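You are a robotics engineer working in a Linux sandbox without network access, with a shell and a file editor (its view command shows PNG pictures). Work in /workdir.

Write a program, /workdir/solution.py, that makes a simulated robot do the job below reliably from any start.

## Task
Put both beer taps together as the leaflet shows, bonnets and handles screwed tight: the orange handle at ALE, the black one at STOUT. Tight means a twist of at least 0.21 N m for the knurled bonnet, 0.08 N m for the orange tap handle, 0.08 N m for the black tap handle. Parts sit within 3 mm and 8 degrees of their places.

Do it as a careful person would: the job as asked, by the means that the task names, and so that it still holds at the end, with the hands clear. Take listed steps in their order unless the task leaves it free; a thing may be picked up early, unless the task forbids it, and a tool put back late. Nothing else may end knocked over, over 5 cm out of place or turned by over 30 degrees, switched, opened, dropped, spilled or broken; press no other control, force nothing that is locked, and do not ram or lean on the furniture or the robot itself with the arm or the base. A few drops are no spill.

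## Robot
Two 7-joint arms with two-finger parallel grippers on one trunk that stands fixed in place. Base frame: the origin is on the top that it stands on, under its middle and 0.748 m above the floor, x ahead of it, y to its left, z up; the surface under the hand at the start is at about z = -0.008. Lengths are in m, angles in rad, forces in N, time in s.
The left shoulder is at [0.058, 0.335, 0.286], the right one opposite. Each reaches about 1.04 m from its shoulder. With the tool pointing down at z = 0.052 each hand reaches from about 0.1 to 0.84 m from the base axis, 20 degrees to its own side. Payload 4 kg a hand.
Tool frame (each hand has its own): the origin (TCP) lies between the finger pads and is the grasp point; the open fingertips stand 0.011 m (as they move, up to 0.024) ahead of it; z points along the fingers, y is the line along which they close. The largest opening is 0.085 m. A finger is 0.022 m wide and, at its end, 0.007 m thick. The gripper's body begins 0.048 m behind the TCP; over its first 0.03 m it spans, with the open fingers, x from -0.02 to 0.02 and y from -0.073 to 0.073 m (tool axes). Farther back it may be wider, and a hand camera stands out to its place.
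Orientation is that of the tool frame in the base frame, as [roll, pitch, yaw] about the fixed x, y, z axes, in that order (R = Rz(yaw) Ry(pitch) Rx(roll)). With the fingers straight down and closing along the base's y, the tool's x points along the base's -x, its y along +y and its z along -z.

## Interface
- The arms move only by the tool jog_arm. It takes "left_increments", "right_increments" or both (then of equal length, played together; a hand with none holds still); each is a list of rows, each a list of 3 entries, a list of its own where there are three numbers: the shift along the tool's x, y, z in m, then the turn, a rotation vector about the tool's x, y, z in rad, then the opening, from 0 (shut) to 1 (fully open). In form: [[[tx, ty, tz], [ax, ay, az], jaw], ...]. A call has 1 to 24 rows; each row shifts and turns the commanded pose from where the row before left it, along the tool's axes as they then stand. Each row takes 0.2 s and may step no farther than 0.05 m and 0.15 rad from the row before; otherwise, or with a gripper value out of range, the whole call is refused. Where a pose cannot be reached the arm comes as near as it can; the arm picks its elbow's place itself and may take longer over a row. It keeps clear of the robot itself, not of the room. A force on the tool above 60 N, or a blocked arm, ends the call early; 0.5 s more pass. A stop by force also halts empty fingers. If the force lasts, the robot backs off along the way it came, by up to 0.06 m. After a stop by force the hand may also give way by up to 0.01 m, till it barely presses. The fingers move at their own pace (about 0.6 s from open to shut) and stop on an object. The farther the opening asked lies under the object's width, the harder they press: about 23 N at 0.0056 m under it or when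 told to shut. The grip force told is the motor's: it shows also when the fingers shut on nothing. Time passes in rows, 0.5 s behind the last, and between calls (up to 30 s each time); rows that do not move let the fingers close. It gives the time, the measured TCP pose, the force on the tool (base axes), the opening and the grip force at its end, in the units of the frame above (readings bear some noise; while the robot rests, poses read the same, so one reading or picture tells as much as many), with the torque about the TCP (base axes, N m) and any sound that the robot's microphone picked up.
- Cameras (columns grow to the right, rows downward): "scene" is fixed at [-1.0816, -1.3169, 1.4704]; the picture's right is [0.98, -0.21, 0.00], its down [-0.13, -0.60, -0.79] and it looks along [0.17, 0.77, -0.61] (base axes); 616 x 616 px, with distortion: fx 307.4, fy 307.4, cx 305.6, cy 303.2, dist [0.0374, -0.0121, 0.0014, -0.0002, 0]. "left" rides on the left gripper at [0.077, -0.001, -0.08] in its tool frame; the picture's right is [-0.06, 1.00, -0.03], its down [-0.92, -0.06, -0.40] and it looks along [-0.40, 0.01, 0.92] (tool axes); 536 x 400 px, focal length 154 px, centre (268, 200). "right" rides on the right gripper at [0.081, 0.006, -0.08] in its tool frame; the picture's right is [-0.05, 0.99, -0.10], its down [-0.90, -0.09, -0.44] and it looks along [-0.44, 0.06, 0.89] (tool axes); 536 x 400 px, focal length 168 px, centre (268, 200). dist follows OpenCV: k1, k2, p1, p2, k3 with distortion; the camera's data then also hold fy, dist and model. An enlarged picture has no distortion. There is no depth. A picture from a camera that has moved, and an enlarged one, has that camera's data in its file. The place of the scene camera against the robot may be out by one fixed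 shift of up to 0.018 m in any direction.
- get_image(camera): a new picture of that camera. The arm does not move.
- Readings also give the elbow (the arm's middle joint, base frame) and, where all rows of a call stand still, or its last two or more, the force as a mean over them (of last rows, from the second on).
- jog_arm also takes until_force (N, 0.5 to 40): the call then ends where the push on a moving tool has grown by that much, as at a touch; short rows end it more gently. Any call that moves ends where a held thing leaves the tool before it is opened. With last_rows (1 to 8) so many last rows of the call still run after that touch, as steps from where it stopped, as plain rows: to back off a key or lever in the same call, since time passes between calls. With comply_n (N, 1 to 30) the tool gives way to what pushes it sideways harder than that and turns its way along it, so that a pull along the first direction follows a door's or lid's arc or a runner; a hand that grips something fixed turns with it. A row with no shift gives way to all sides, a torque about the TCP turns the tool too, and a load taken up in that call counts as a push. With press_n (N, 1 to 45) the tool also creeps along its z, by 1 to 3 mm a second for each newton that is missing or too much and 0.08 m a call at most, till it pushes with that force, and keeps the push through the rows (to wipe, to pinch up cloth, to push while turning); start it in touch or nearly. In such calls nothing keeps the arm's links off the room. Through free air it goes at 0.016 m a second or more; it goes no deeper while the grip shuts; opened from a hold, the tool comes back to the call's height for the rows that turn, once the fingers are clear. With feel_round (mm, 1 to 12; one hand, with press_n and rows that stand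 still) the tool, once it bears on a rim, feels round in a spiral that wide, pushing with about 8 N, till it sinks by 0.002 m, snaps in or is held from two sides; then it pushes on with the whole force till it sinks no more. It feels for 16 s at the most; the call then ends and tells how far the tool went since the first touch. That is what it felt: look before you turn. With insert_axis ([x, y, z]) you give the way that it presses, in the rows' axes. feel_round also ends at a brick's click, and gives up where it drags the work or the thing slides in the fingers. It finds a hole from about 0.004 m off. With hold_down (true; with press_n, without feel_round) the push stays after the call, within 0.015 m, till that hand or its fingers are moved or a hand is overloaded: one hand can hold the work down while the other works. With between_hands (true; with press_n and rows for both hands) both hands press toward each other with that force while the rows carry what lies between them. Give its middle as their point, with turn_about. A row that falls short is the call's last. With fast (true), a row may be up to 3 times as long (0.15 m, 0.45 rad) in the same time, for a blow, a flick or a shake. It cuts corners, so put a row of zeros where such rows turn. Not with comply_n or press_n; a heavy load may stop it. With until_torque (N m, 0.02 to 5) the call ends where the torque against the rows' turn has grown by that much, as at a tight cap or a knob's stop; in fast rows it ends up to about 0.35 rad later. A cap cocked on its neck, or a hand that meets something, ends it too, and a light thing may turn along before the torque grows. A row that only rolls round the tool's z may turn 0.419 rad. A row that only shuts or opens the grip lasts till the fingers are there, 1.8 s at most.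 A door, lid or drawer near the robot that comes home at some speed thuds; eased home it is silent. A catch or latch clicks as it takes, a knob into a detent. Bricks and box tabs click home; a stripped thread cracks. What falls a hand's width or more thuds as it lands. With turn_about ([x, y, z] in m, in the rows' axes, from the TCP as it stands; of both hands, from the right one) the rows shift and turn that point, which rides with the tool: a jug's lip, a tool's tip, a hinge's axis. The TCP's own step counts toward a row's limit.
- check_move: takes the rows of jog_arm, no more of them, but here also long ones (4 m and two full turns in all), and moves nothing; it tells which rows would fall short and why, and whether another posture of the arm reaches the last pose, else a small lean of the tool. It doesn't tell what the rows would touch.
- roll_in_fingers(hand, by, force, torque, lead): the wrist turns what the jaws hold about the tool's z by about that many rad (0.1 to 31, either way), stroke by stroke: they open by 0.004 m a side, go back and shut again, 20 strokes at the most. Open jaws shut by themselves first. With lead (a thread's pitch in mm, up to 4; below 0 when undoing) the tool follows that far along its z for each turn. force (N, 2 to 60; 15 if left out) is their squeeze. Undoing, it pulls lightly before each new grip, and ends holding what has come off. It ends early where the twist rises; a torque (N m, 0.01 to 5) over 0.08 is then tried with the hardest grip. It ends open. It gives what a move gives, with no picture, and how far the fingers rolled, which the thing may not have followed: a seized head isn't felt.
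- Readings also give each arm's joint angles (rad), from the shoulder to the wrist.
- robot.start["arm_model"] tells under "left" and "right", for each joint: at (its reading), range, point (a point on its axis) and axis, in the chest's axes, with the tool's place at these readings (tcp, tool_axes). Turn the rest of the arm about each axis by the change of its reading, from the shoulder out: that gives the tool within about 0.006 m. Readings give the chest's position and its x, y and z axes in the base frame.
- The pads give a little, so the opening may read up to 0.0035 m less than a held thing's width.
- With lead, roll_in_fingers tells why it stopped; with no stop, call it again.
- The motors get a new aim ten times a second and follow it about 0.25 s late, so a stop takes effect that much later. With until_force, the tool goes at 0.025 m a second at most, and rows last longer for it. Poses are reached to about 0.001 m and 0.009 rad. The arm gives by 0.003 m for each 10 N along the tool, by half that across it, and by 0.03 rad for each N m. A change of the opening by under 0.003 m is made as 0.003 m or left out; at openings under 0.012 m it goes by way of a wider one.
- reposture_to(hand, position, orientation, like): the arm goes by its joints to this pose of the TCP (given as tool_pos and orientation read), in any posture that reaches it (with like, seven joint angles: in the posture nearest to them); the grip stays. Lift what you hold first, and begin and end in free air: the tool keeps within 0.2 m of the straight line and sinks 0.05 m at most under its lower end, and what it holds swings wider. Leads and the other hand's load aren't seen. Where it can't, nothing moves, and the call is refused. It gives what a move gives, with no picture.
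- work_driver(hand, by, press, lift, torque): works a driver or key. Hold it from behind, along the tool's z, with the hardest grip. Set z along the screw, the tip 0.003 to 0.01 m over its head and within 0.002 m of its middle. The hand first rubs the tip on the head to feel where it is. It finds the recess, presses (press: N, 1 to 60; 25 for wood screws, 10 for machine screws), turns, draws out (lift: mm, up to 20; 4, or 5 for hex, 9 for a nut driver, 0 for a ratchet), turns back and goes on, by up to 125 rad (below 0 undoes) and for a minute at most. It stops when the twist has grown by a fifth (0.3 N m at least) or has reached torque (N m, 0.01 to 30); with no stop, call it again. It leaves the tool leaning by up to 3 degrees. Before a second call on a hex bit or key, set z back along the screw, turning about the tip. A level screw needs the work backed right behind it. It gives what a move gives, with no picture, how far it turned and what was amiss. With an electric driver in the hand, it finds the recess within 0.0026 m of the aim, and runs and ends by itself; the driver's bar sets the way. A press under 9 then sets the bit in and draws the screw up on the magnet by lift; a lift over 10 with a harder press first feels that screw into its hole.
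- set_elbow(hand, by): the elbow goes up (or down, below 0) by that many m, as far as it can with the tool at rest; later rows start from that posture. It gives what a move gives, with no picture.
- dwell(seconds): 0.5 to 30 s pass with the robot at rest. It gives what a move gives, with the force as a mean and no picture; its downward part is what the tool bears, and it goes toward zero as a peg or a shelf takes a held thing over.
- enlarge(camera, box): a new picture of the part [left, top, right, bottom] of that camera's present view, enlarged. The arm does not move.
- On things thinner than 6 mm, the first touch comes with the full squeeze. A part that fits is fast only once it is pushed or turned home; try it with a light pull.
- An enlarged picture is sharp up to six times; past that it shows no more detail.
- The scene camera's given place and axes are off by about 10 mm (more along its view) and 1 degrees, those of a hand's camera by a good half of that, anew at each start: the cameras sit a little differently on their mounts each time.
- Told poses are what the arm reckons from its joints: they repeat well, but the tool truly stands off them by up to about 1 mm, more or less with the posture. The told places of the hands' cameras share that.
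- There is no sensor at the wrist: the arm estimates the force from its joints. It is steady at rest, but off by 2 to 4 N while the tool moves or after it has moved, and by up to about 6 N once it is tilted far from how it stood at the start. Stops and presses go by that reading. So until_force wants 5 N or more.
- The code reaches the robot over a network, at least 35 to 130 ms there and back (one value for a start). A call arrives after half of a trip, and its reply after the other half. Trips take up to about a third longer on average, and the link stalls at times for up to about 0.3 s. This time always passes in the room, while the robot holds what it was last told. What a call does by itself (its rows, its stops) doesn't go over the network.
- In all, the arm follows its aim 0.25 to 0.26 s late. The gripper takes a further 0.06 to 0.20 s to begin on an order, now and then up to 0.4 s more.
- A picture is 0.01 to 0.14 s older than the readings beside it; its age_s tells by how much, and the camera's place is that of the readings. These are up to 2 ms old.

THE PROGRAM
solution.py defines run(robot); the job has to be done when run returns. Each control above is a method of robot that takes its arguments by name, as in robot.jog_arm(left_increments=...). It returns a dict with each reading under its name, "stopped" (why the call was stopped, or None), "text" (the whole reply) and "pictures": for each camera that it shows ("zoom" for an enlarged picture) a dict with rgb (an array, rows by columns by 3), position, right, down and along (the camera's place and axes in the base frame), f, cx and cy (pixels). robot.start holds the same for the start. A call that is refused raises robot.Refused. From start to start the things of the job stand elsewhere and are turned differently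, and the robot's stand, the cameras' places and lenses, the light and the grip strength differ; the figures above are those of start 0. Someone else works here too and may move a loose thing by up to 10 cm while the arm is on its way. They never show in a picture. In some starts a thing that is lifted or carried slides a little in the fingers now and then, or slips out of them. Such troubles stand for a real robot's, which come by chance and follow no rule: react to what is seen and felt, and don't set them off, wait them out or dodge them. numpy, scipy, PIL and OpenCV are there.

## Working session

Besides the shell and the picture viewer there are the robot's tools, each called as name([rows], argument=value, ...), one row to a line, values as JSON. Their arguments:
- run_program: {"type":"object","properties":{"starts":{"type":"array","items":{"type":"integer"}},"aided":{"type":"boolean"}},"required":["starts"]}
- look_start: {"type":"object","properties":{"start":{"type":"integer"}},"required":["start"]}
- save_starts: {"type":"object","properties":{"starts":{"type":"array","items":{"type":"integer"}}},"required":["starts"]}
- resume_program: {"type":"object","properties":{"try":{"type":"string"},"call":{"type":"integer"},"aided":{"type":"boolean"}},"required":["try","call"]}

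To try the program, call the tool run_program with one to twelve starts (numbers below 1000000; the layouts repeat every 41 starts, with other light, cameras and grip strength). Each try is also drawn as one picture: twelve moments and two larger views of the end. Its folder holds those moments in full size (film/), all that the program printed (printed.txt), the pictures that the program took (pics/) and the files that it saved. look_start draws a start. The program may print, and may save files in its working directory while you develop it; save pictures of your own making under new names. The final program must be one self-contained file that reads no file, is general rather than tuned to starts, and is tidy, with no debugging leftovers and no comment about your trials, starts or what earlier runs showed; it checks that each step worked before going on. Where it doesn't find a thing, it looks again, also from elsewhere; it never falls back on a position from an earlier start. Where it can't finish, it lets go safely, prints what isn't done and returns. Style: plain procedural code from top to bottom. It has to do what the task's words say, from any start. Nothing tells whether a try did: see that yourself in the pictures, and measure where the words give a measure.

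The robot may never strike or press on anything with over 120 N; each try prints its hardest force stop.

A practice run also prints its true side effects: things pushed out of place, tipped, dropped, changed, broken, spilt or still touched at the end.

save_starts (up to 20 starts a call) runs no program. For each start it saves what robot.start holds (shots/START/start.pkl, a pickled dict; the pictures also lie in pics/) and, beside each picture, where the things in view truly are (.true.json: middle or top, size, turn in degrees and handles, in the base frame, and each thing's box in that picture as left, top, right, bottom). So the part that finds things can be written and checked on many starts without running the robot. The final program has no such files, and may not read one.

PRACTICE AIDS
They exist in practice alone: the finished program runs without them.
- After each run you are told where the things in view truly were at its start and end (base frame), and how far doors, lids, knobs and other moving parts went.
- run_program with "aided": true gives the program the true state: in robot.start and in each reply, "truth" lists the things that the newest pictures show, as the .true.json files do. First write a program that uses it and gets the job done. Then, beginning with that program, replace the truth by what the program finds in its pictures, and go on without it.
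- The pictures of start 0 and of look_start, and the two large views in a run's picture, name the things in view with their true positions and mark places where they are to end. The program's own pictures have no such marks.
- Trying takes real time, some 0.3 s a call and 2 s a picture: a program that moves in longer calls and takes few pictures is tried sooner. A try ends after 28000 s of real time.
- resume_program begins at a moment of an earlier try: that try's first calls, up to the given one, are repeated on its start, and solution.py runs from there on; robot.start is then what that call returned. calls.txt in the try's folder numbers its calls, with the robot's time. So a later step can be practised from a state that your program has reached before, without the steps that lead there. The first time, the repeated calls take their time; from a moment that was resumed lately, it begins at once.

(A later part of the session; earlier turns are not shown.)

```bash
cd /workdir/dev && sh par.sh qlost.py 043_start68 bonnet 273 112 4 300 720 2>&1 | cut -c1-420; cd ..; cat src/y_job.py; grep -n "^def " src/h_grip.py src/i_fit.py
```

```text
043_start68 320 3 42s *0.39/3.1 0.29/1.2 0.19/1.3 0.20/1.0 0.20/1.0 0.19/1.1 0.23/1.2 *0.39/3.1 0.29/1.2 0.31/1.3 0.31/1.2 0.22/1.2 0.20/1.1 0.22/1.2 0.21/1.5 0.22/1.6 0.23/1.7 0.28/2.6 0.25/2.8 0.27/2.8 0.25/4.8 ['bonnet p [272.9 114.3  -0.3] z [-0.041 -0.061 -0.997] yaw -0.6 size 0.974 score 0.39 seen 3.1']
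043_start68 460 3 10s *0.55/2.1 0.20/2.7 0.20/4.5 ['bonnet p [273.2 112.5  -1.1] z [0.133 0.033 0.991] yaw -0.1 size 0.974 score 0.55 seen 2.1']
043_start68 529 6 24s *0.53/4.3 0.21/1.8 0.20/2.1 ['bonnet p [273.2 111.8   1. ] z [ 0.001  0.006 -1.   ] yaw -0.0 size 0.974 score 0.53 seen 4.3']
043_start68 605 6 59s 0.27/4.1 0.25/3.3 0.25/3.6 0.26/3.8 *0.00/2.9 0.26/3.6 *0.00/1.2 0.25/3.5 0.26/3.8 0.25/3.2 0.27/3.1 *0.00/2.5 0.30/4.7 0.00/2.5 0.39/4.3 0.56/3.7 0.21/4.1 ['bonnet p [231.4 107.5   2. ] z [ 0.998  0.058 -0.038] yaw 93.3 size 0.974 score 0.56 seen 3.7']
043_start68 676 6 23s 0.32/1.6 0.34/1.8 0.32/1.7 0.31/1.7 0.32/1.8 0.37/1.5 0.34/1.8 *0.65/0.9 *0.66/0.9 *0.66/0.9 ['bonnet p [274.4 111.2   1. ] z [ 0.009 -0.007 -1.   ] yaw -0.0 size 0.974 score 0.66 seen 0.9']
043_start68 435 6 63s 0.24/3.7 0.24/3.1 0.28/4.2 0.25/3.6 *0.00/2.7 0.26/3.5 0.25/1.5 0.26/3.8 0.25/3.6 0.00/2.5 0.27/3.2 *0.00/2.5 0.27/4.4 0.26/3.5 0.41/4.5 0.61/4.8 0.40/2.5 ['bonnet p [231.7 108.1  10.2] z [-0.997 -0.057  0.044] yaw -86.7 size 0.974 score 0.61 seen 4.8']
043_start68 488 3 19s *0.56/2.2 0.22/1.8 0.18/6.0 ['bonnet p [273.  112.    5.6] z [ 0.058 -0.06   0.997] yaw 0.2 size 0.974 score 0.56 seen 2.2']
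043_start68 564 3 21s *0.72/2.9 0.21/3.4 0.20/2.8 ['bonnet p [273.  112.2   3.6] z [-0.002  0.003 -1.   ] yaw 0.0 size 0.974 score 0.72 seen 2.9']
043_start68 632 3 15s *0.53/2.9 0.23/2.3 0.21/4.1 ['bonnet p [273.1 112.2  -1.3] z [ 0.223 -0.128  0.966] yaw 0.9 size 0.974 score 0.53 seen 2.9']
043_start68 706 3 13s *0.75/5.0 0.20/1.5 0.20/5.6 ['bonnet p [272.9 112.3   4.2] z [ 0.005  0.002 -1.   ] yaw -0.0 size 0.974 score 0.75 seen 5.0']
# ---------------------------------------------------------------- the job

STEPS = ("lever", "washer", "bonnet", "collar", "handle")


def new_job(robot):
    job = Record(robot=robot, reading=robot.start, arms={}, things=[], fixed=list(ROBOT_BODY),
                 keep_out=[], taps=[], failed_grips=[], looked_under=[], empty_places=[], wanted=None)
    for hand in HANDS:
        arm = job.arms[hand] = Record(hand=hand, gap=WIDEST, load=None, parked=False)
        arm.aim = tool_pose(job, arm)
        picture = robot.start["pictures"][hand]
        told = compose(invert(arm.aim), camera_pose(picture))
        arm.lens = Record(told=told, pose=told, f=picture["f"],
                          frame=np.array(picture["rgb"].shape[1::-1], float))
    job.first_views = [view_of(job, arm, robot.start["pictures"][hand]) for hand, arm in job.arms.items()]
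    return job


def assemble(job):
    """Follows the leaflet, each step on both taps, and stops at the first part that won't go on."""
    for step, tap in product(STEPS, job.taps):
        if not install(job, tap, tap.handle if step == "handle" else step):
            return


def stand_clear(job):
    for arm in job.arms.values():
        if still_holds(job, arm):
            lay_down(job, arm)
        if not arm.parked and not travel(job, arm, ready_pose(arm)):
            move(job, arm, shifted(arm.aim, max(0.35 - arm.aim[0][2], 0) * Z), 0.02)


def report(job):
    if not job.taps:
        print("Not done: the stand with the taps was not found.")
    for tap in job.taps:
        missing = STEPS[len(tap.parts):]
        print(f"Not done at {tap.name}: {', '.join(missing)}." if missing else f"{tap.name} is put together.")
        for kind, part in tap.parts.items():
            if kind in TIGHT and part.borne < TIGHT[kind]:
                print(f"Not sure to be tight: the {kind} at {tap.name}; the fingers slip at {part.borne:.2f} N m.")


def run(robot):
    job = new_job(robot)
    try:
        if learn_bench(job):
            assemble(job)
    except robot.Refused as refusal:
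        print("The robot refused a move:", refusal)
    stand_clear(job)
    report(job)
src/h_grip.py:20:def grips(part, pointing):
src/h_grip.py:46:def as_load(part, pose):
src/h_grip.py:54:def heading_over(job, arm, tap, load):
src/h_grip.py:69:def free_grips(job, arm, part, pointing, solids):
src/h_grip.py:91:def best_grip(job, arm, part, tap=None, pointing=-Z):
src/h_grip.py:116:def still_holds(job, arm):
src/h_grip.py:122:def fit_load(part, view):
src/h_grip.py:145:def see_load(job, arm, view):
src/h_grip.py:154:def grasp(job, arm, part, grip):
src/h_grip.py:183:def pick(job, arm, part, grip):
src/h_grip.py:191:def let_go(job, arm, way=Z):
src/h_grip.py:198:def lay_down(job, arm):
src/h_grip.py:221:def hand_over(job, giver, tap):
src/h_grip.py:247:def tidy_up(job, arm):
src/h_grip.py:259:def plan_pick(job, parts, tap):
src/h_grip.py:273:def inspect(job, arm, part):
src/h_grip.py:287:def take(job, parts, tap):
src/h_grip.py:307:def ways_out(job, part):
src/h_grip.py:322:def passable(arm, solids, places, axes, gap, by):
src/h_grip.py:331:def presses(job, part, solids):
src/h_grip.py:359:def drags(job, part):
src/h_grip.py:375:def drag_out(job, part, attempt):
src/h_grip.py:392:def set_aside(job, parts):
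src/h_grip.py:403:def free_up(job, part, tap, attempt):
src/h_grip.py:414:def fetch(job, tap, kind, attempt):
src/i_fit.py:12:def end_of(part, way):
src/i_fit.py:16:def rise(tap, part):
src/i_fit.py:21:def top_of(thing):
src/i_fit.py:25:def see_mouth(job, arm, tap, view):
src/i_fit.py:38:def line_up(job, arm, tap, aside):
src/i_fit.py:55:def twist(job, arm, angles, **options):
src/i_fit.py:63:def find_slot(job, arm, tap):
src/i_fit.py:75:def lower(job, arm, tap):
src/i_fit.py:93:def put_on(job, arm, tap):
src/i_fit.py:106:def start_thread(job, arm):
src/i_fit.py:113:def see_on_tap(job, arm, tap, kind):
src/i_fit.py:133:def grip_on_tap(job, arm, part):
src/i_fit.py:141:def roll_part(job, arm, by, torque):
src/i_fit.py:148:def tighten(job, arm):
src/i_fit.py:169:def screw_home(job, arm, tap, part):
src/i_fit.py:197:def install(job, tap, kind):
```

```bash
cd /workdir && cat src/h_grip.py
```

```text
# ---------------------------------------------------------------- taking hold

# Where a part can be held, best first: the height on its axis, its width there and how far
# the fingertips reach past that spot (mm), and the fingers' angle to the axis (degrees).
HANDLE_HOLDS = [(36, 26.5, 12, 0), (-12, 20.5, 7, 90), (0, 22.5, 7, 90), (-28, 19, 7, 90), (-42, 19, 7, 90)]
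HOLDS = {
    "lever": [(12, 7.8, 8, 0), (25, 7.8, 5, 0), (7, 7.8, 3.5, 90), (-11.5, 13.6, 5, 90)],
    "washer": [(0, 19.7, 3, meeting) for meeting in (0, 180, 90)],
    "bonnet": [(0, 29.2, 4, meeting) for meeting in (0, 180, 90)],
    "collar": [(0, 18.1, 3.4, meeting) for meeting in (0, 180, 90)],
    "orange handle": HANDLE_HOLDS,
    "black handle": HANDLE_HOLDS,
}

# How high the middle of a part stands over the tap's neck once it is home, in mm.
HOME = {"lever": 3.7, "washer": 2.5, "bonnet": 0.8, "collar": 12.9, "orange handle": 72.5, "black handle": 72.5}
APPROACH = 0.055


def grips(part, pointing):
    """Ways to hold a part with the tool pointing about this way, each with a way to draw back."""
    place, axis = part.pose[0], part.pose[1][:, 2]
    level = unit(np.cross(Z + 1e-6 * X, axis))
    frame = np.column_stack([np.cross(level, axis), level, axis])
    asides, shares = ((0, -7, 7), (1, 0.65, 0.3, 0)) if part.kind in RINGS else ((0,), (1, 0.7, 0.4))
    found = []
    for tilt, spin in product(range(-165, 181, 15), range(0, 360, 15)):
        axes = frame @ turn(np.radians(spin) * Z) @ DOWN @ turn(np.radians(tilt) * Y)
        lean = angle(axes[:, 2], pointing)
        ways = [-axes[:, 2], -pointing] if lean > 0.1 else [-pointing]
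        if part.kind in BOARD_SEAT:
            ways = [axis if angle(axis, -pointing) < 0.8 else -pointing]
        for rank, (at, width, depth, meeting) in enumerate(HOLDS[part.kind]):
            askew = abs(abs(tilt) - meeting)
            if lean > 0.85 or askew > (0 if part.kind in HANDLES and not meeting else 45):
                continue
            for aside, share in product(asides, shares):
                spot = np.array([aside * MM, 0, fingertip(width * part.size) - share * depth * part.size])
                pose = place + at * part.size * axis - axes @ spot, axes
                cost = 0.3 * rank + askew / 20 + 2 * lean + abs(aside) / 8 + 2 * (1 - share)
                found += [Record(pose=pose, width=width * part.size, gap=width * part.size + play * MM,
                                 way=way, cost=cost + (14 - play) / 10) for way in ways for play in (14, 7)]
    return found


def as_load(part, pose):
    """A part in the axes of the tool that holds it; a plain ring has its top toward the hand."""
    place, axes = compose(invert(pose), part.pose)
    if part.kind in ("washer", "collar") and axes[2, 2] > 0:
        axes = axes @ turn(np.pi * X)
    return placed(part, (place, axes))


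def heading_over(job, arm, tap, load):
    """The axes in which a hand can bring its load down on a tap; None if it can't."""
    if angle(load.pose[1][:, 2], -Z) > (0.2 if load.kind in HANDLES else 0.85):
        return None
    headings = tap.pose[1] @ turn(np.radians(range(0, 360, 180 if load.kind == "lever" else 10))[:, None] * Z)
    place = tap.pose[0] + (HOME[load.kind] + 6) * job.size * Z
    places, axes = stacked([compose((place, heading), invert(load.pose)) for heading in headings])
    spare = np.minimum(slack(arm.hand, places, axes), slack(arm.hand, places + 0.07 * Z, axes))
    room = clearance(arm.hand, scenery(job) + job.keep_out, places, axes, 0.04)
    rolls = posture(arm.hand, places, axes)[0][:, 6]
    wanted = -2.6 if load.kind in TIGHT else np.clip(wrist_roll(job, arm), -1.5, 1.5)
    cost = np.where((spare > 0.08) & (room > 2 * MM), np.abs(rolls - wanted) - 400 * np.minimum(room, 0.006), 99)
    return headings[cost.argmin()] if cost.min() < 99 else None


def free_grips(job, arm, part, pointing, solids):
    """The grips on a part that an arm can reach and that leave room for its hand, cheapest first."""
    options = grips(part, pointing)
    if not options:
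        return
    places, axes = stacked([grip.pose for grip in options])
    hovers = places + APPROACH * np.array([grip.way for grip in options])
    spare = np.minimum(slack(arm.hand, places, axes), slack(arm.hand, hovers, axes))
    costs = np.array([grip.cost for grip in options]) + 3 * np.maximum(0.25 - spare, 0)
    costs += 0.02 * np.abs(posture(arm.hand, places, axes)[0][:, 6])
    for hand, (place, turned) in job.failed_grips:
        alike = np.sum(axes * turned, axis=(1, 2)) > 2.7
        costs += (hand == arm.hand) * (length(places - place) < 0.04) * (0.7 + 1.5 * alike)
    order = [k for k in np.argsort(costs, kind="stable") if spare[k] > 0.06]
    for first in range(0, len(order), 120):
        some, room = order[first:first + 120], {}
        for gap in {options[k].gap for k in some}:
            same = [k for k in some if options[k].gap == gap]
            room.update(zip(same, clearance(arm.hand, solids, places[same], axes[same], gap)))
        yield from (Record(**{**vars(options[k]), "cost": costs[k]}) for k in some if room[k] > 0.7 * MM)


def best_grip(job, arm, part, tap=None, pointing=-Z):
    """The surest grip with a clear way to it; with a tap, one in which the part can go on that tap."""
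    solids = scenery(job, part) + job.keep_out
    if job.arms[OTHER[arm.hand]].load:
        solids = obstacles(job, arm)
    backs = np.array([0.004, 0.012, 0.024, 0.038, APPROACH])[:, None]
    (body, radius), best = spine(part), None
    for grip in free_grips(job, arm, part, pointing, solids):
        if best and grip.cost >= best.cost:
            break
        place, axes = grip.pose
        steps = np.vstack([backs * grip.way, APPROACH * grip.way + backs[2::2] * Z])
        room = clearance(arm.hand, solids, place + steps, np.array([axes] * len(steps)), grip.gap).min()
        if (room < MM or distance(job.fixed, part.pose[0] + steps[1:]).min() < 5 * MM
                or clearance(arm.hand, solids, *stacked([grip.pose]), grip.width + 1.5 * MM) < 0.7 * MM):
            continue
        eye = place + APPROACH * grip.way + axes @ arm.lens.pose[0]
        grip.cost += 0.5 * max(4.5 - room / MM, 0) + 0.5 * hidden(solids, eye, part.pose[0][None])[0]
        grip.cost += 0.3 * max(radius - distance(job.fixed, body[:, None] + steps[2:]).min(), 0) / MM
        if (not best or grip.cost < best.cost) and (
                not tap or heading_over(job, arm, tap, as_load(part, grip.pose)) is not None):
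            best = grip
    return best


def still_holds(job, arm):
    if arm.load and finger_gap(job, arm) < arm.load.width - 4.5 * MM:
        arm.load = None
    return bool(arm.load)


def fit_load(part, view):
    """A held part fitted in its hand's view. It is taken to have slid or tipped only if that is plain."""
    place, axes = view.tool
    pad = place + 0.018 * axes[:, 2]
    across = abs(part.pose[1][:, 2] @ axes[:, 0]) > 0.8
    guesses = [(shifted(part.pose, -slide * Z), 3 * slide)
               for slide in np.arange(0, min(HALF_HEIGHT[part.kind] + 6, 28), 3) * MM]
    for tilt, aside in product((0, 0.15, -0.15, 0.3, -0.3), (0, 3, -3, 7, -7)):
        swung = pad + aside * MM * axes[:, 0], turn(tilt * axes[:, 1])
        guesses.append((compose(swung, shifted(part.pose, -pad)), 0.02 + 0.3 * abs(tilt) + 0.01 * abs(aside)))
    if across and part.kind == "lever":
        guesses += [((part.pose[0], part.pose[1] @ turn(spin * Z)), 0.02) for spin in np.arange(1, 8) * np.pi / 8]
    freedom = [0.001, 0.001, 0.0006, 0.2 if across else 0.01, 0.05, 0.05, 0.004]
    fits = []
    for pose, doubt in guesses:
        found = fit(placed(part, pose), [view], 0.002, freedom, axes=axes)
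        moved = length(found.pose[0] - pose[0])
        if not fits and found.score > 0.6 and moved < MM:
            return found
        fits.append((found.score - doubt - 12 * moved, found))
    return max(fits, key=lambda pair: pair[0])[1]


def see_load(job, arm, view):
    """Measures how a part sits in the fingers. False if it doesn't show there."""
    found = fit_load(carried(job, arm), view)
    if found.score < 0.34:
        return False
    arm.load.pose = compose(invert(tool_pose(job, arm)), found.pose)
    return True


def grasp(job, arm, part, grip):
    """Goes over a part, checks that it is still there, and shuts the fingers on it."""
    arm.gap = grip.gap
    hover = shifted(grip.pose, APPROACH * grip.way)
    job.failed_grips.append((arm.hand, grip.pose))
    if not travel(job, arm, hover, [grip.pose]):
        return False
    found = fit(part, [snap_at(job, arm, part)], 0.003, [0.003, 0.003, 0, 0.01, 0.01, 0.03, 0],
                obstacles(job, arm, part), grip.pose[1])
    if found.seen < 0.4:
        found = part
    elif found.score < 0.65 * LEAST_SCORE[part.kind]:
        return False
    goal = shifted(grip.pose, found.pose[0] - part.pose[0])
    settle(job, arm, goal, until_force=8)
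    if length(tool_pose(job, arm)[0] - goal[0]) < 2.5 * MM:
        set_gap(job, arm, 0)
        if -4.5 * MM < finger_gap(job, arm) - grip.width < 3 * MM:
            load = as_load(found, tool_pose(job, arm))
            place, axes = load.pose
            load.pose = place * [1, 0, 1], swing(axes[:, 2], unit(axes[:, 2] * [1, 0, 1])) @ axes
            load.width, arm.load = finger_gap(job, arm), load
            job.failed_grips.pop()
            return True
        set_gap(job, arm, grip.gap)
    move(job, arm, hover, 0.015)
    return False


def pick(job, arm, part, grip):
    if not grasp(job, arm, part, grip):
        return False
    forget(job, part)
    move(job, arm, shifted(arm.aim, APPROACH * grip.way), 0.007)
    return still_holds(job, arm) and see_load(job, arm, snap_at(job, arm, carried(job, arm)))


def let_go(job, arm, way=Z):
    """Opens the fingers and draws the hand back."""
    arm.load = None
    set_gap(job, arm, finger_gap(job, arm) + 0.012)
    move(job, arm, shifted(arm.aim, 0.06 * way), 0.015)


def lay_down(job, arm):
    """Sets a hand's load on a free spot between the things on the table. A ring on edge is tipped flat."""
    anchors = np.array([thing.pose[0] for thing in job.things + [job.stand]] + [shoulder(hand) for hand in HANDS])
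    spots = np.vstack([anchors + share * (anchor - anchors) for anchor in anchors for share in (0.25, 0.5)])
    spots = spots[spots[:, 0] > 0.12] * [1, 1, 0] + (job.table + 0.01) * Z
    spots, rolls = np.repeat(spots, 5, axis=0), np.tile(np.linspace(-2, 2, 5), len(spots))
    tipped = turn(0.8 * Y * (arm.load.kind in RINGS and abs(arm.load.pose[1][2, 2]) < 0.6))
    middle, held = compose((BASE[0], tipped), arm.load.pose)
    hang = middle[2] + HALF_HEIGHT[arm.load.kind] * job.size * abs(held[2, 2])
    places = spots + (hang + 0.03) * Z
    axes = rolled(arm.hand, spots, np.tile(-Z, (len(spots), 1)), rolls) @ tipped
    cost = length(spots - arm.aim[0]) - 20 * distance(scenery(job), spots, 0.09)
    cost += 9 * (slack(arm.hand, places, axes) < 0.15) + 0.1 * np.abs(rolls - wrist_roll(job, arm))
    order = np.argsort(cost)[:300]
    room = clearance(arm.hand, obstacles(job, arm), places[order], axes[order], arm.load.width, arm.load)
    for k in order[room > 0.015][:60:6]:
        if travel(job, arm, (places[k], axes[k])) or not still_holds(job, arm):
            break
    if still_holds(job, arm):
        move(job, arm, shifted(arm.aim, (job.table + hang - arm.aim[0][2]) * Z), 0.003, until_force=6)
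    let_go(job, arm)


def hand_over(job, giver, tap):
    """Passes a part to the other hand, which takes it by its top."""
    taker = job.arms[OTHER[giver.hand]]
    axis = turn(SIDE[giver.hand] * angle(giver.load.pose[1][:, 2], -Z) / 2 * X) @ Z
    spots = np.array([(0.33, 0, 0.24), (0.33, 0, 0.38), (0.3, 0, 0.46), (0.36, 0, 0.52)])
    for spot in spots[1:] if giver.load.kind in HANDLES else spots:
        poses = [compose((spot, swing(Z, axis) @ turn(spin * Z)), invert(giver.load.pose))
                 for spin in np.arange(36) * np.pi / 18]
        pose = min(poses, key=lambda pose: angle(pose[1][:, 2], axis * [1, 1, -1])
                   - 3 * min(slack(giver.hand, *pose), 0.2) + 0.05 * abs(posture(giver.hand, *pose)[0][6]))
        if not still_holds(job, giver):
            return False
        use(job, giver)
        if not travel(job, giver, pose) or not see_load(job, giver, snap_at(job, giver, carried(job, giver))):
            continue
        part = carried(job, giver)
        grip = best_grip(job, taker, part, tap, -axis)
        if grip:
            wake(job, taker)
            if grasp(job, taker, part, grip):
                let_go(job, giver, -giver.aim[1][:, 2])
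                use(job, taker)
                return still_holds(job, taker)
    return False


def tidy_up(job, arm):
    """After a mishap: puts down what is still in a hand and looks what lies where."""
    for holder in job.arms.values():
        if still_holds(job, holder):
            arm = holder
            use(job, arm)
            lay_down(job, arm)
    place = arm.aim[0]
    use(job, arm)
    look_near(job, arm, place)


def plan_pick(job, parts, tap):
    """The cheapest choice of part, arm and grip; None if there is no grip on any of the parts."""
    plans = []
    for part, arm in product(parts, job.arms.values()):
        passed_on = part.kind in (*HANDLES, "lever") and is_lying(part)
        passed_on |= part.kind == "bonnet" and part.pose[1][2, 2] < -0.7
        grip = best_grip(job, arm, part, None if passed_on else tap)
        if grip:
            far = length(part.pose[0] - shoulder(arm.hand))
            plans.append(Record(part=part, arm=arm, grip=grip, passed_on=passed_on,
                                cost=grip.cost + 0.3 * arm.parked + 8 * max(far - 0.55, 0)))
    return min(plans, key=lambda plan: plan.cost, default=None)


def inspect(job, arm, part):
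    """Measures a part closely. If it is gone, looks for it round about."""
    found = fit_part(job, part, close_views(job, arm, part, 0.45))
    if found.score < 0.8 * LEAST_SCORE[part.kind]:
        forget(job, part)
        job.empty_places.append(part.pose[0])
        look_near(job, arm, part.pose[0])
        return False
    place, axes = found.pose
    upright = np.sign(axes[2, 2]) * Z
    part.pose = place, swing(axes[:, 2], upright) @ axes if angle(axes[:, 2], upright) < 0.04 else axes
    return True


def take(job, parts, tap):
    """Picks up one of some parts after a close look. Gives the arm that holds it, if any."""
    plan = plan_pick(job, parts, tap)
    if not plan:
        return None
    use(job, plan.arm)
    plan = inspect(job, plan.arm, plan.part) and plan_pick(job, [plan.part], tap)
    if not plan:
        return None
    use(job, plan.arm)
    if pick(job, plan.arm, plan.part, plan.grip):
        if not (tap and plan.passed_on):
            return plan.arm
        if hand_over(job, plan.arm, tap):
            return job.arms[OTHER[plan.arm.hand]]
    if not among(plan.part, job.things):
        tidy_up(job, plan.arm)
    return None


def ways_out(job, part):
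    """The shifts along which a part can slide, those that end in the open first."""
    solids, body = scenery(job, part), spine(part)[0] - MM * Z
    if part.kind in RINGS:
        body = part.pose[0] + circle(0.8 * RADIUS[part.kind] * part.size, 0, 8)[0] @ part.pose[1].T * [1, 1, 0]
    steps = np.linspace(0.1, 1, 10)[:, None]
    least = min(distance(solids, body).min() - 0.3 * MM, 0.5 * MM)
    shifts = [shift for far in (0.025, 0.05, 0.11) for shift in circle(far, 0, 12)[0]
              if distance(solids, body[:, None] + steps * shift).min() > least]
    column = part.pose[0] + np.array([0.015, 0.045, 0.075])[:, None] * Z
    return sorted(shifts, key=lambda shift: 0.2 * length(part.pose[0] + shift - job.stand.pose[0]) + length(shift)
                  - 2 * distance(solids, body + shift, 0.02).min()
                  - distance(solids + job.keep_out[1:], column + shift, 0.1).sum())


def passable(arm, solids, places, axes, gap, by):
    """Which of some poses a hand can leave along a straight way."""
    free = np.arange(len(places))
    for step in np.linspace(0, 1, 6):
        free = free[slack(arm.hand, (places + step * by)[free], axes[free]) > 0.08]
        free = free[clearance(arm.hand, solids, (places + step * by)[free], axes[free], gap) > 1.5 * MM]
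    return free


def presses(job, part, solids):
    """Sets of poses in which the shut fingertips, or one of the open ones, can come down on a part."""
    if part.kind in RINGS:
        top = part.pose[0] + (RADIUS if is_lying(part) else HALF_HEIGHT)[part.kind] * part.size * Z
    else:
        at, width, _, _ = np.array(HOLDS[part.kind][2]) * part.size
        top = part.pose[0] + at * part.pose[1][:, 2] + width / 2 * Z
    coarse = np.array([turn(lean * way) @ turn(spin * Z) @ DOWN for lean in (0, 0.25, 0.5, 0.75, 1)
                       for way in circle(1, 0, 12 if lean else 1)[0] for spin in np.arange(12) * np.pi / 6])
    nudges = np.array(list(product((0, 1, -1), repeat=3)))
    arms = sorted(job.arms.values(), key=lambda arm: length(top - shoulder(arm.hand)))
    for (gap, side), arm in product(((0, 0), (0.08, 1), (0.08, -1)), arms):
        axes = coarse
        for spread in (0.15, 0.08, 0.04, 0):
            corner = np.clip(-8 * axes[:, 2], -1, 1) * [0.01, 0.003 if gap else 0.006, 0]
            places = top - np.einsum("nij,nj->ni", axes, corner + [0, side * (gap / 2 + 0.0035), fingertip(gap)])
            room = np.minimum(clearance(arm.hand, solids, places, axes, gap),
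                              0.1 * slack(arm.hand, places, axes) - 0.012)
            if not spread or np.sum(room > 4 * MM) > 12:
                break
            axes = (axes[np.argsort(-room)[:20], None] @ turn(spread * nudges)).reshape(-1, 3, 3)
        order = np.argsort(-np.minimum(room, 4 * MM), kind="stable")[:np.sum(room > 1.5 * MM)]
        places, axes = places[order], axes[order]
        for ways in (0 * places + Z, -axes[..., 2]):
            free = passable(arm, solids, places, axes, gap, APPROACH * ways)
            yield Record(arm=arm, gap=gap, places=places[free], axes=axes[free], ways=ways[free])


def drags(job, part):
    """Ways to drag a part under a fingertip; those that end where it can be gripped come first."""
    rest = Record(**vars(job))
    forget(rest, part)
    solids = scenery(rest) + job.keep_out[:2]
    sets, halfway = list(presses(job, part, solids)), []
    for shift in ways_out(job, part):
        drag = next((Record(arm=one.arm, gap=one.gap, pose=(one.places[k], one.axes[k]), way=one.ways[k], shift=shift)
                     for one in sets for k in passable(one.arm, solids, one.places, one.axes, one.gap, shift)), None)
        if drag and plan_pick(rest, [placed(part, shifted(part.pose, shift))], None):
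            yield drag
        elif drag:
            halfway.append(drag)
    yield from halfway


def drag_out(job, part, attempt):
    """Drags a part that can't be gripped where it lies into the open. False if there is no way to."""
    for drag in islice(drags(job, part), attempt % 3, 8):
        arm, pose = drag.arm, drag.pose
        use(job, arm)
        arm.gap = drag.gap
        if travel(job, arm, shifted(pose, APPROACH * drag.way), [pose, shifted(pose, drag.shift)]):
            if not move(job, arm, shifted(pose, 0.005 * drag.way), 0.008, until_force=8):
                move(job, arm, shifted(pose, -0.004 * Z), 0.001, until_force=6)
                jog(job, arm, [arm.aim] * 4 + straight(arm.aim, shifted(arm.aim, drag.shift), 0.006),
                    press_n=7, insert_axis=(-Z @ arm.aim[1]).tolist())
            move(job, arm, shifted(arm.aim, 0.012 * drag.way), 0.008)
            look_near(job, arm, part.pose[0] + drag.shift)
            return True
    return False


def set_aside(job, parts):
    """Moves the first of some parts that can be gripped, and looks at the spot it has left."""
    for part in parts:
        arm = take(job, [part], None)
        if arm:
            tidy_up(job, arm)
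            look_near(job, arm, part.pose[0])
            return True
    return False


def free_up(job, part, tap, attempt):
    """Makes room round a part that can't be gripped as it should: moves it, or what lies next to it."""
    arm = min(job.arms.values(), key=lambda arm: abs(length(part.pose[0] - shoulder(arm.hand)) - 0.35))
    use(job, arm)
    if not inspect(job, arm, part) or plan_pick(job, [part], tap):
        return
    if plan_pick(job, [part], None) or not drag_out(job, part, attempt):
        apart = [(distance(solids_of(other), part.pose[0], 0.06), other) for other in loose_parts(job)]
        set_aside(job, [other for far, other in sorted(apart, key=lambda pair: pair[0]) if far < 0.06])


def fetch(job, tap, kind, attempt):
    """Gets a part into a hand that can fit it on a tap. Gives that arm, if any."""
    job.wanted = kind
    if not loose_parts(job, [kind]):
        look_everywhere(job, attempt)
    for handle in HANDLES:
        if attempt and kind in RINGS and not loose_parts(job, [kind]) and handle not in job.looked_under:
            if set_aside(job, loose_parts(job, [handle])):
                job.looked_under.append(handle)
    parts = loose_parts(job, [kind])
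    if parts and not plan_pick(job, parts, tap):
        free_up(job, parts[attempt % len(parts)], tap, attempt)
    parts = loose_parts(job, [kind])
    return take(job, [part for part in parts if sits_on(tap, part)] or parts, tap)
```

```bash
cd /workdir && cat dev/log.sh; sh dev/log.sh 043_start68 280 720 200 | head -120
```

```text
# log.sh run [from-call] [to-call] [width]
d=$(ls -d /workdir/runs/$1* | head -1)
awk -v a=${2:-0} -v b=${3:-99999} '{if (substr($0,1,1)=="[") n=substr($1,2)+0; if (n>=a && n<=b) print}' $d/log.txt | sed -E "s/(left|right) joints allow[^]]*\]//g; s/_increments//g; s/the force on the tool changed by as much as was asked.*/TOUCH/; s/ cpu[0-9]*\]/]/; s/; the commanded pose is now the measured one//; s/ yaw [-0-9.]* size [0-9.]*//g; s/jog_arm //; s/'//g; s/  +/ /g" | cut -c1-${4:-330}
[280 424] . {left: 8, until_force: 8} p [0.1654, -0.1623, 0.0198] F [0.0, 2.3, 1.1] M [-0.47, 0.13, 0.07] gap 0.0428 0.1 el2 | 
[281 426] . {left: 2} p [0.1652, -0.1624, 0.019] F [0.2, 2.8, 1.0] M [-0.46, 0.14, 0.14] gap 0.0428 0.0 el2 | 
[282 426] . {left: 2} p [0.1662, -0.162, 0.0199] F [0.1, 1.9, -0.6] M [-0.41, 0.04, 0.04] gap 0.0428 0.0 el2 | 
[283 428] . {left: 2} p [0.1663, -0.1622, 0.0187] F [0.3, 1.8, 0.4] M [-0.35, 0.08, 0.01] gap 0.0428 0.0 el2 | 
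[284 429] . {left: 2} p [0.1663, -0.1622, 0.0187] F [1.4, 2.6, -0.2] M [-0.44, 0.17, 0.02] gap 0.0281 25.7 el2 | 
[284 429] > grasp -> True 
[285 431] . {left: 9} p [0.1659, -0.1618, 0.0746] F [0.6, 1.0, -2.1] M [-0.2, 0.05, 0.02] gap 0.0281 25.6 el2 | 
[286 431] > fit_load -> <bonnet p [ 165. -161.5 55.6] z [ 0.004 -0.008 1. ] score 0.70 seen 0.8> moved [-0.3 0.2 0.1] turn 0
[286 431] > pick -> True 
[288 436] . {left: 16} p [0.2628, 0.0674, 0.1583] F [-1.0, 1.1, -1.0] M [-0.2, -0.3, -0.02] gap 0.0281 25.6 el3 | 
[289 437] . {left: 2} p [0.2637, 0.0674, 0.1577] F [-0.3, 1.1, 0.7] M [-0.14, -0.13, 0.0] gap 0.0343 0.0 el3 | heard: thud
[290 438] . {left: 2} p [0.2637, 0.0674, 0.1577] F [-0.4, 1.1, 0.7] M [-0.14, -0.15, -0.03] gap 0.0 21.0 el3 | 
[290 438] > DROP bonnet [0.2631 0.0672 0.1577]
[290 438] > NO TRAVEL line_up left [0.2631 0.0672 0.1577] [0.2914 0.1339 0.1745] [ 0.0027 0.0029 -1. ]
[290 438] > line_up left ALE [0. 0. 0.] -> False (<bonnet p [-0.8 0.2 19. ] z [ 0.002 0.003 -1. ] score 0.72 seen 1.0>, rise 58.8)
[290 438] > put_on left ALE -> False 
[292 440] . {left: 8} p [0.3883, 0.1173, 0.1961] F [1.0, 2.8, -1.8] M [-0.4, 0.15, -0.04] gap 0.0 21.0 el4 | 
[295 443] . {left: 9} p [0.2093, 0.1195, 0.196] F [1.3, 1.4, -0.3] M [-0.3, 0.17, 0.03] gap 0.0 21.2 el0 | 
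[298 448] . {left: 6} p [0.2412, 0.1009, 0.2163] F [-1.1, 3.6, -0.2] M [-0.55, -0.19, 0.11] gap 0.0 21.4 el1 | 
[301 450] . {left: 8} p [0.3566, 0.0168, 0.2158] F [0.2, 1.9, -0.1] M [-0.3, 0.15, 0.03] gap 0.0 21.3 el4 | 
[302 450] > see_on_tap left ALE bonnet -> None None
[304 456] . {left: 7} p [0.3645, -0.0018, 0.2412] F [0.7, 3.2, -1.7] M [-0.46, 0.0, 0.02] gap 0.0 21.1 el3 | 
[310 460] . {left: 11} p [0.1446, 0.1288, 0.2419] F [0.7, 2.0, -0.5] M [-0.21, 0.06, 0.04] gap 0.0 21.1 el1 | 
[316 464] . {left: 13} p [0.1239, -0.0281, 0.2416] F [-0.4, 3.5, 0.6] M [-0.63, 0.06, 0.04] gap 0.0 20.9 el0 | 
[320 464] > find_parts [3] -> None 
 board p [249.9 370.1 8.2] z [-0. -0. 1.] score 1.39 seen 2.7
 orange handle p [ 383.4 -178.8 1.3] z [-0.604 -0.797 0.032] score 0.69 seen 4.0
 black handle p [341.8 253. 2.8] z [0.999 0.029 0.033] score 0.57 seen 3.6
 collar p [ 431.9 -117.6 -3.9] z [0.003 0.013 1. ] score 0.79 seen 4.4
 bonnet p [172.6 337.3 2.5] z [0.017 0.086 0.996] score 0.72 seen 3.0
 lever p [291.9 133.2 83. ] z [-0.002 0.001 1. ] score 0.75 seen 1.0
 lever p [297.9 20.3 83. ] z [-0.001 -0.007 1. ] score 0.68 seen 1.0
 board p [ 262.6 -203.9 7.5] z [-0. -0. 1.] score 0.95 seen 3.2
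 washer p [291.5 132.8 81.2] z [-0.002 -0. 1. ] score 0.80 seen 1.7
 washer p [298.4 20.2 81.1] z [ 0. -0.004 1. ] score 0.79 seen 1.7
[320 464] > plan_pick -> left <bonnet p [172.6 337.3 2.5] z [0.017 0.086 0.996] score 0.72 seen 3.0> <grip p [183. 342. 20.] z [-0.49 -0.23 -0.84] gap 42 cost 3.68> 
[320 464] > plan_pick -> left <bonnet p [172.6 337.3 2.5] z [0.017 0.086 0.996] score 0.72 seen 3.0> <grip p [183. 342. 20.] z [-0.49 -0.23 -0.84] gap 42 cost 3.68> 
[322 500] . {left: 24} p [0.2873, 0.3164, 0.1327] F [-1.0, 0.8, -0.6] M [-0.29, -0.21, -0.04] gap 0.0 21.3 el3 | 
[323 500] . {left: 1} p [0.2873, 0.3163, 0.1327] F [-0.9, 0.7, -0.6] M [-0.29, -0.18, -0.03] gap 0.0 21.1 el3 | 
[326 503] . {left: 9} p [0.2467, 0.2215, 0.1146] F [1.3, 3.8, 0.5] M [-0.68, 0.27, 0.21] gap 0.0 21.1 el9 | 
[327 503] > inspect left <bonnet p [172.7 337.5 -0.3] z [-0. 0. 1.] score 0.72 seen 3.0> -> True 
[327 503] > plan_pick -> right <bonnet p [172.7 337.5 -0.3] z [-0. 0. 1.] score 0.72 seen 3.0> <grip p [178. 338. 19.] z [-0.26 0. -0.97] gap 42 cost 1.63> 
[328 505] . set_elbow {hand: left, by: 0.1} p [0.2468, 0.2215, 0.1147] F [0.6, 2.3, -1.0] M [-0.41, 0.22, 0.11] gap 0.0 20.9 el6 | 
[330 511] . {left: 24} p [0.3252, 0.2195, 0.3776] F [0.3, 2.2, -1.3] M [-0.44, 0.01, -0.15] gap 0.0 21.2 el1 | 
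[331 512] . {left: 4} p [0.3298, 0.2192, 0.3891] F [-1.1, 2.1, -2.1] M [-0.37, -0.05, -0.04] gap 0.0 20.8 el1 | 
[332 515] . reposture_to {hand: left, position: [0.31, 0.33, 0.7], like: [-0.0, -0.402, -0.0, 1.075, 0.0, 1.683, 0.0], orientation: [3.142, -0.785, 0.0]} p [0.3104, 0.33, 0.7003] F [-1.3, 1.7, -0.9] M
[333 517] . reposture_to {hand: right, position: [0.33, -0.22, 0.39], like: [0.387, -0.054, 0.0, 1.645, -0.0, 1.55, -0.0], orientation: [3.142, 0.0, 0.387]} p [0.3299, -0.2202, 0.39] F [-0.5, 0.1, 1.8
[335 522] . {right: 21} p [0.1806, 0.339, 0.0744] F [-0.9, 0.8, 0.9] M [-0.26, -0.09, -0.08] gap 0.0424 0.0 el2 | 
[336 522] fit grasp bonnet moved [ 0.5 -0.1 0. ] turn [ 0. 0. -0.] score 0.72 seen 1.00
[337 526] . {right: 8, until_force: 8} p [0.178, 0.3375, 0.0191] F [-0.3, 1.0, 1.6] M [-0.13, 0.0, 0.06] gap 0.0424 0.1 el2 | 
[338 526] . {right: 2} p [0.1791, 0.3379, 0.018] F [-0.8, 0.5, 2.2] M [-0.12, -0.06, 0.14] gap 0.0424 0.0 el2 | 
[339 528] . {right: 2} p [0.1779, 0.3376, 0.0193] F [-0.8, 0.6, 1.3] M [-0.07, 0.01, 0.17] gap 0.0424 0.1 el2 | 
[340 528] . {right: 2} p [0.178, 0.3375, 0.0178] F [-0.8, 1.0, 1.4] M [-0.18, 0.05, 0.02] gap 0.0424 0.0 el2 | 
[341 530] . {right: 2} p [0.178, 0.3375, 0.018] F [-0.7, 0.9, 1.7] M [-0.18, 0.05, 0.02] gap 0.0288 25.4 el2 | 
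[341 530] > grasp -> True 
[342 532] . {right: 9} p [0.1779, 0.3379, 0.0726] F [-0.6, -0.1, -1.5] M [-0.04, -0.09, -0.05] gap 0.0288 25.7 el2 | 
[343 532] > fit_load -> <bonnet p [172.7 338.2 54.2] z [0.004 0.001 1. ] score 0.68 seen 0.9> moved [-0.5 -0.2 0.1] turn 0
[343 532] > pick -> True 
[345 538] . {right: 24} p [0.255, 0.1906, 0.152] F [-1.0, 1.0, -1.2] M [-0.18, 0.0, 0.0] gap 0.0288 25.7 el12 | 
[346 542] . {right: 13} p [0.2865, 0.1295, 0.1729] F [-1.0, -0.2, -0.6] M [-0.11, -0.05, -0.09] gap 0.0288 25.7 el16 | 
[347 542] > fit_load -> <bonnet p [290.2 133.1 154.4] z [-0.001 -0.002 1. ] score 0.70 seen 0.8> moved [0.1 0.4 0.2] turn 0
[347 542] fit line_up lever moved [ 1. 0.1 -0.3] score 0.68 seen 0.39 
[348 544] . {right: 5} p [0.2867, 0.129, 0.1416] F [-0.1, -0.2, 0.3] M [-0.09, 0.05, -0.05] gap 0.0288 25.6 el16 | 
[349 545] . {right: 2} p [0.2881, 0.1292, 0.1427] F [-0.9, -0.5, 0.2] M [-0.08, 0.06, 0.02] gap 0.0288 26.2 el16 | 
[350 546] . {right: 2} p [0.287, 0.1288, 0.1415] F [-0.3, -0.3, 0.5] M [-0.15, 0.17, -0.09] gap 0.0288 24.9 el16 | 
[351 547] . {right: 2} p [0.2883, 0.1294, 0.1423] F [-1.1, -0.5, -0.1] M [0.0, -0.01, -0.09] gap 0.0288 25.2 el16 | 
[351 547] > line_up right ALE [0. 0. 0.] -> True (<bonnet p [-0.3 0.2 19.3] z [-0.25 -0.004 -0.968] score 0.72 seen 1.0>, rise 43.8)
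[352 552] . {right: 24, until_force: 6} p [0.2874, 0.1291, 0.1023] F [0.3, -1.1, 1.0] M [0.05, 0.12, 0.04] gap 0.0283 25.5 el16 | stopped in row 23 (right hand): TOUCH
[352 552] > lower right ALE -> True 
[353 553] . {right: 2} p [0.2874, 0.1291, 0.1023] F [0.1, -1.3, 0.7] M [0.03, 0.16, 0.02] gap 0.0408 0.1 el16 | 
[354 555] . {right: 6} p [0.2878, 0.1289, 0.1626] F [-1.0, -0.4, -1.3] M [0.07, 0.05, -0.11] gap 0.0408 0.1 el16 | 
[354 555] > put_on right ALE -> True 
[355 557] . set_elbow {hand: right, by: 0.1} p [0.2878, 0.1286, 0.1626] F [-1.5, 0.1, -1.1] M [-0.07, -0.18, -0.15] gap 0.0408 0.0 el7 | 
[357 559] . {right: 9} p [0.2576, 0.2201, 0.1891] F [0.3, -0.1, -0.2] M [-0.13, -0.02, -0.07] gap 0.0408 0.0 el6 | 
[359 561] . set_elbow {hand: right, by: 0.1} p [0.2577, 0.2199, 0.1887] F [0.1, 0.2, 0.6] M [-0.26, 0.16, -0.15] gap 0.0408 0.0 el3 | 
[361 563] . {right: 9} p [0.3466, 0.0632, 0.1892] F [-0.6, 1.4, -0.4] M [-0.26, -0.07, 0.07] gap 0.0408 0.1 el5 | 
[362 563] > see_on_tap right ALE bonnet -> <bonnet p [291.1 133. 84. ] z [ 0.003 -0.001 1. ] score 0.64 seen 1.8> rise 4.1 off [-0.4 0.1]
[364 566] . {right: 7} p [0.291, 0.1322, 0.1587] F [0.3, -0.6, 0.5] M [0.17, 0.18, -0.08] gap 0.0408 0.0 el5 | 
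[365 566] fit grasp bonnet moved [ 0.2 -0.5 0. ] turn [ 0.3 -0.1 0. ] score 0.63 seen 0.89
[366 570] . {right: 8, until_force: 8} p [0.2909, 0.1332, 0.1037] F [0.3, 0.1, 0.8] M [-0.15, 0.01, 0.13] gap 0.0408 0.1 el5 | 
[367 571] . {right: 2} p [0.292, 0.1323, 0.1038] F [-0.1, 0.5, 1.0] M [-0.26, 0.08, 0.1] gap 0.0408 0.0 el5 | 
[368 572] . {right: 2} p [0.291, 0.1323, 0.1039] F [0.2, 0.4, 0.6] M [-0.21, 0.15, 0.07] gap 0.0408 0.0 el5 | 
[369 573] . {right: 2} p [0.2911, 0.1322, 0.1028] F [0.0, 0.1, 1.1] M [-0.18, 0.06, 0.02] gap 0.0408 0.1 el5 | 
[370 574] . {right: 2} p [0.2912, 0.1327, 0.1031] F [-0.6, -0.1, 0.6] M [-0.17, -0.02, -0.06] gap 0.0293 25.6 el5 | 
[370 574] > grasp -> True 
[371 586] . {right: 24, press_n: 4, until_torque: 0.25} p [0.2915, 0.1327, 0.1016] F [-1.2, -0.7, 3.2] M [-0.17, 0.06, 0.04] gap 0.0293 25.8 el16 | 
[372 632] . roll_in_fingers {hand: right, by: 10, force: 20, torque: 0.26, lead: 1.5} p [0.2911, 0.1326, 0.0995] F [-0.3, 0.5, 0.3] M [-0.08, 0.0, -0.01] gap 0.0439 0.0 el11 | fingers rolled: 10.001 s
[372 632] > roll_part right 10 0.26 -> None 10.001
[373 681] . roll_in_fingers {hand: right, by: 10, force: 20, torque: 0.26, lead: 1.5} p [0.291, 0.1327, 0.0984] F [-1.4, 0.1, 0.4] M [-0.02, 0.05, -0.09] gap 0.0437 0.1 el1 | fingers rolled: 6.824 str
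[373 681] > roll_part right 10 0.26 -> the twist at the wrist rose to the torque asked for 6.824
[374 681] . {right: 1} p [0.291, 0.1327, 0.0984] F [-1.5, 0.1, 0.5] M [-0.02, 0.03, -0.1] gap 0.0437 0.1 el1 | 
[375 683] . {right: 2} p [0.291, 0.1327, 0.0984] F [-1.3, 0.1, 0.6] M [-0.09, -0.2, 0.35] gap 0.0288 25.5 el1 | 
[376 684] . {right: 1} p [0.2911, 0.1327, 0.0984] F [-1.3, 0.1, 0.8] M [-0.17, -0.19, 0.03] gap 0.0367 0.1 el1 | 
[377 685] . {right: 2} p [0.2909, 0.1327, 0.0984] F [-1.3, -0.1, 1.0] M [0.0, -0.17, 0.27] gap 0.0293 26.3 el1 | 
[378 686] . {right: 1} p [0.2909, 0.1328, 0.0984] F [-1.4, 0.0, 1.0] M [0.01, -0.17, 0.05] gap 0.036 0.1 el1 | 
[379 687] . {right: 2} p [0.2911, 0.1327, 0.0984] F [-0.8, 0.5, 0.7] M [-0.14, -0.1, 0.16] gap 0.0293 25.6 el0 | 
[380 689] . {right: 1} p [0.2911, 0.1327, 0.0984] F [-1.2, 0.4, 0.6] M [-0.15, -0.12, 0.01] gap 0.036 0.1 el0 | 
[381 690] . {right: 2} p [0.2911, 0.1328, 0.0984] F [-0.3, 0.8, 0.6] M [-0.13, 0.0, -0.12] gap 0.0288 25.4 el0 | 
[382 692] . {right: 1} p [0.2911, 0.1328, 0.0984] F [-0.4, 0.7, 0.7] M [-0.14, 0.0, -0.2] gap 0.0367 0.0 el0 | 
[383 693] . {right: 2} p [0.2914, 0.1328, 0.0984] F [0.1, 0.9, 1.2] M [-0.1, 0.08, 0.08] gap 0.0283 25.9 el1 | 
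[384 694] . {right: 1} p [0.2914, 0.1328, 0.0984] F [0.0, 0.7, 1.2] M [-0.14, 0.12, -0.11] gap 0.0364 0.0 el1 | 
[385 696] . {right: 2} p [0.2909, 0.1328, 0.0984] F [0.7, 0.6, 1.6] M [-0.28, 0.38, 0.22] gap 0.0288 25.8 el1 | 
[386 696] . {right: 1} p [0.291, 0.1328, 0.0984] F [0.6, 0.3, 1.6] M [-0.24, 0.39, -0.14] gap 0.0367 0.0 el1 | 
[386 696] > tighten right -> 0.31999999999999995 [] grip 0
[387 698] . {right: 2} p [0.291, 0.1328, 0.0984] F [0.6, 0.2, 1.6] M [-0.24, 0.38, -0.13] gap 0.0488 0.0 el1 | 
[388 699] . {right: 5} p [0.2909, 0.1325, 0.1591] F [0.5, 0.2, -0.4] M [-0.25, 0.16, -0.18] gap 0.0488 0.1 el1 | 
[390 701] . {right: 7} p [0.3233, 0.216, 0.189] F [-0.5, 0.5, 0.7] M [-0.11, -0.08, 0.0] gap 0.0488 0.0 el2 | 
[393 704] . {right: 9} p [0.234, 0.0603, 0.1889] F [-0.9, -0.2, 1.1] M [-0.04, 0.02, -0.17] gap 0.0488 0.0 el3 | 
[394 704] > see_on_tap right ALE bonnet -> <bonnet p [291.3 133. 78.9] z [ 0.002 -0.004 1. ] score 0.68 seen 1.8> rise -1.0 off [-0.2 0. ]
[394 704] CHECKPOINT 394 INSTALL STOUT bonnet
[396 708] . {right: 9} p [0.1861, 0.1478, 0.3364] F [-0.7, -0.9, 0.4] M [-0.01, 0.01, -0.11] gap 0.0488 0.1 el1 | 
[402 712] . {right: 15} p [0.4593, -0.1664, 0.3365] F [-1.4, 0.7, -0.1] M [-0.17, -0.14, -0.06] gap 0.0488 0.1 el4 | 
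[408 715] . {right: 11} p [0.2204, -0.1971, 0.3366] F [1.1, 0.3, 0.6] M [-0.12, 0.27, 0.05] gap 0.0488 0.0 el5 | 
[414 719] . {right: 14} p [0.3312, -0.2203, 0.39] F [-0.6, 0.1, 0.7] M [0.0, -0.01, -0.03] gap 0.0488 0.1 el3 | 
[415 723] . reposture_to {hand: right, position: [0.31, -0.33, 0.7], like: [0.0, -0.402, 0.0, 1.075, -0.0, 1.683, -0.0], orientation: [3.142, -0.785, 0.0]} p [0.31, -0.3297, 0.7002] F [0.8, -1.9, -1.3
[416 725] . reposture_to {hand: left, position: [0.33, 0.22, 0.39], like: [0.387, -0.054, -0.0, 1.645, 0.0, 1.55, 0.0], orientation: [3.142, 0.0, -0.387]} p [0.3299, 0.2199, 0.3892] F [1.7, 3.3, 0.8] 
[418 728] . {left: 7} p [0.4032, 0.1562, 0.344] F [1.3, 2.8, -0.6] M [-0.42, 0.03, -0.01] gap 0.0 21.2 el1 | 
[424 732] . {left: 16} p [0.1824, 0.4377, 0.3433] F [2.0, 0.8, -0.8] M [-0.1, 0.4, 0.07] gap 0.0 21.2 el11 | 
[429 734] . set_elbow {hand: left, by: 0.1} p [0.1824, 0.4377, 0.3433] F [1.5, 1.5, -1.2] M [-0.16, 0.38, 0.07] gap 0.0 21.3 el7 | 
[431 737] . {left: 10} p [0.4013, 0.4506, 0.3439] F [1.1, 1.5, 0.2] M [-0.21, 0.04, 0.06] gap 0.0 20.8 el0 | 
```

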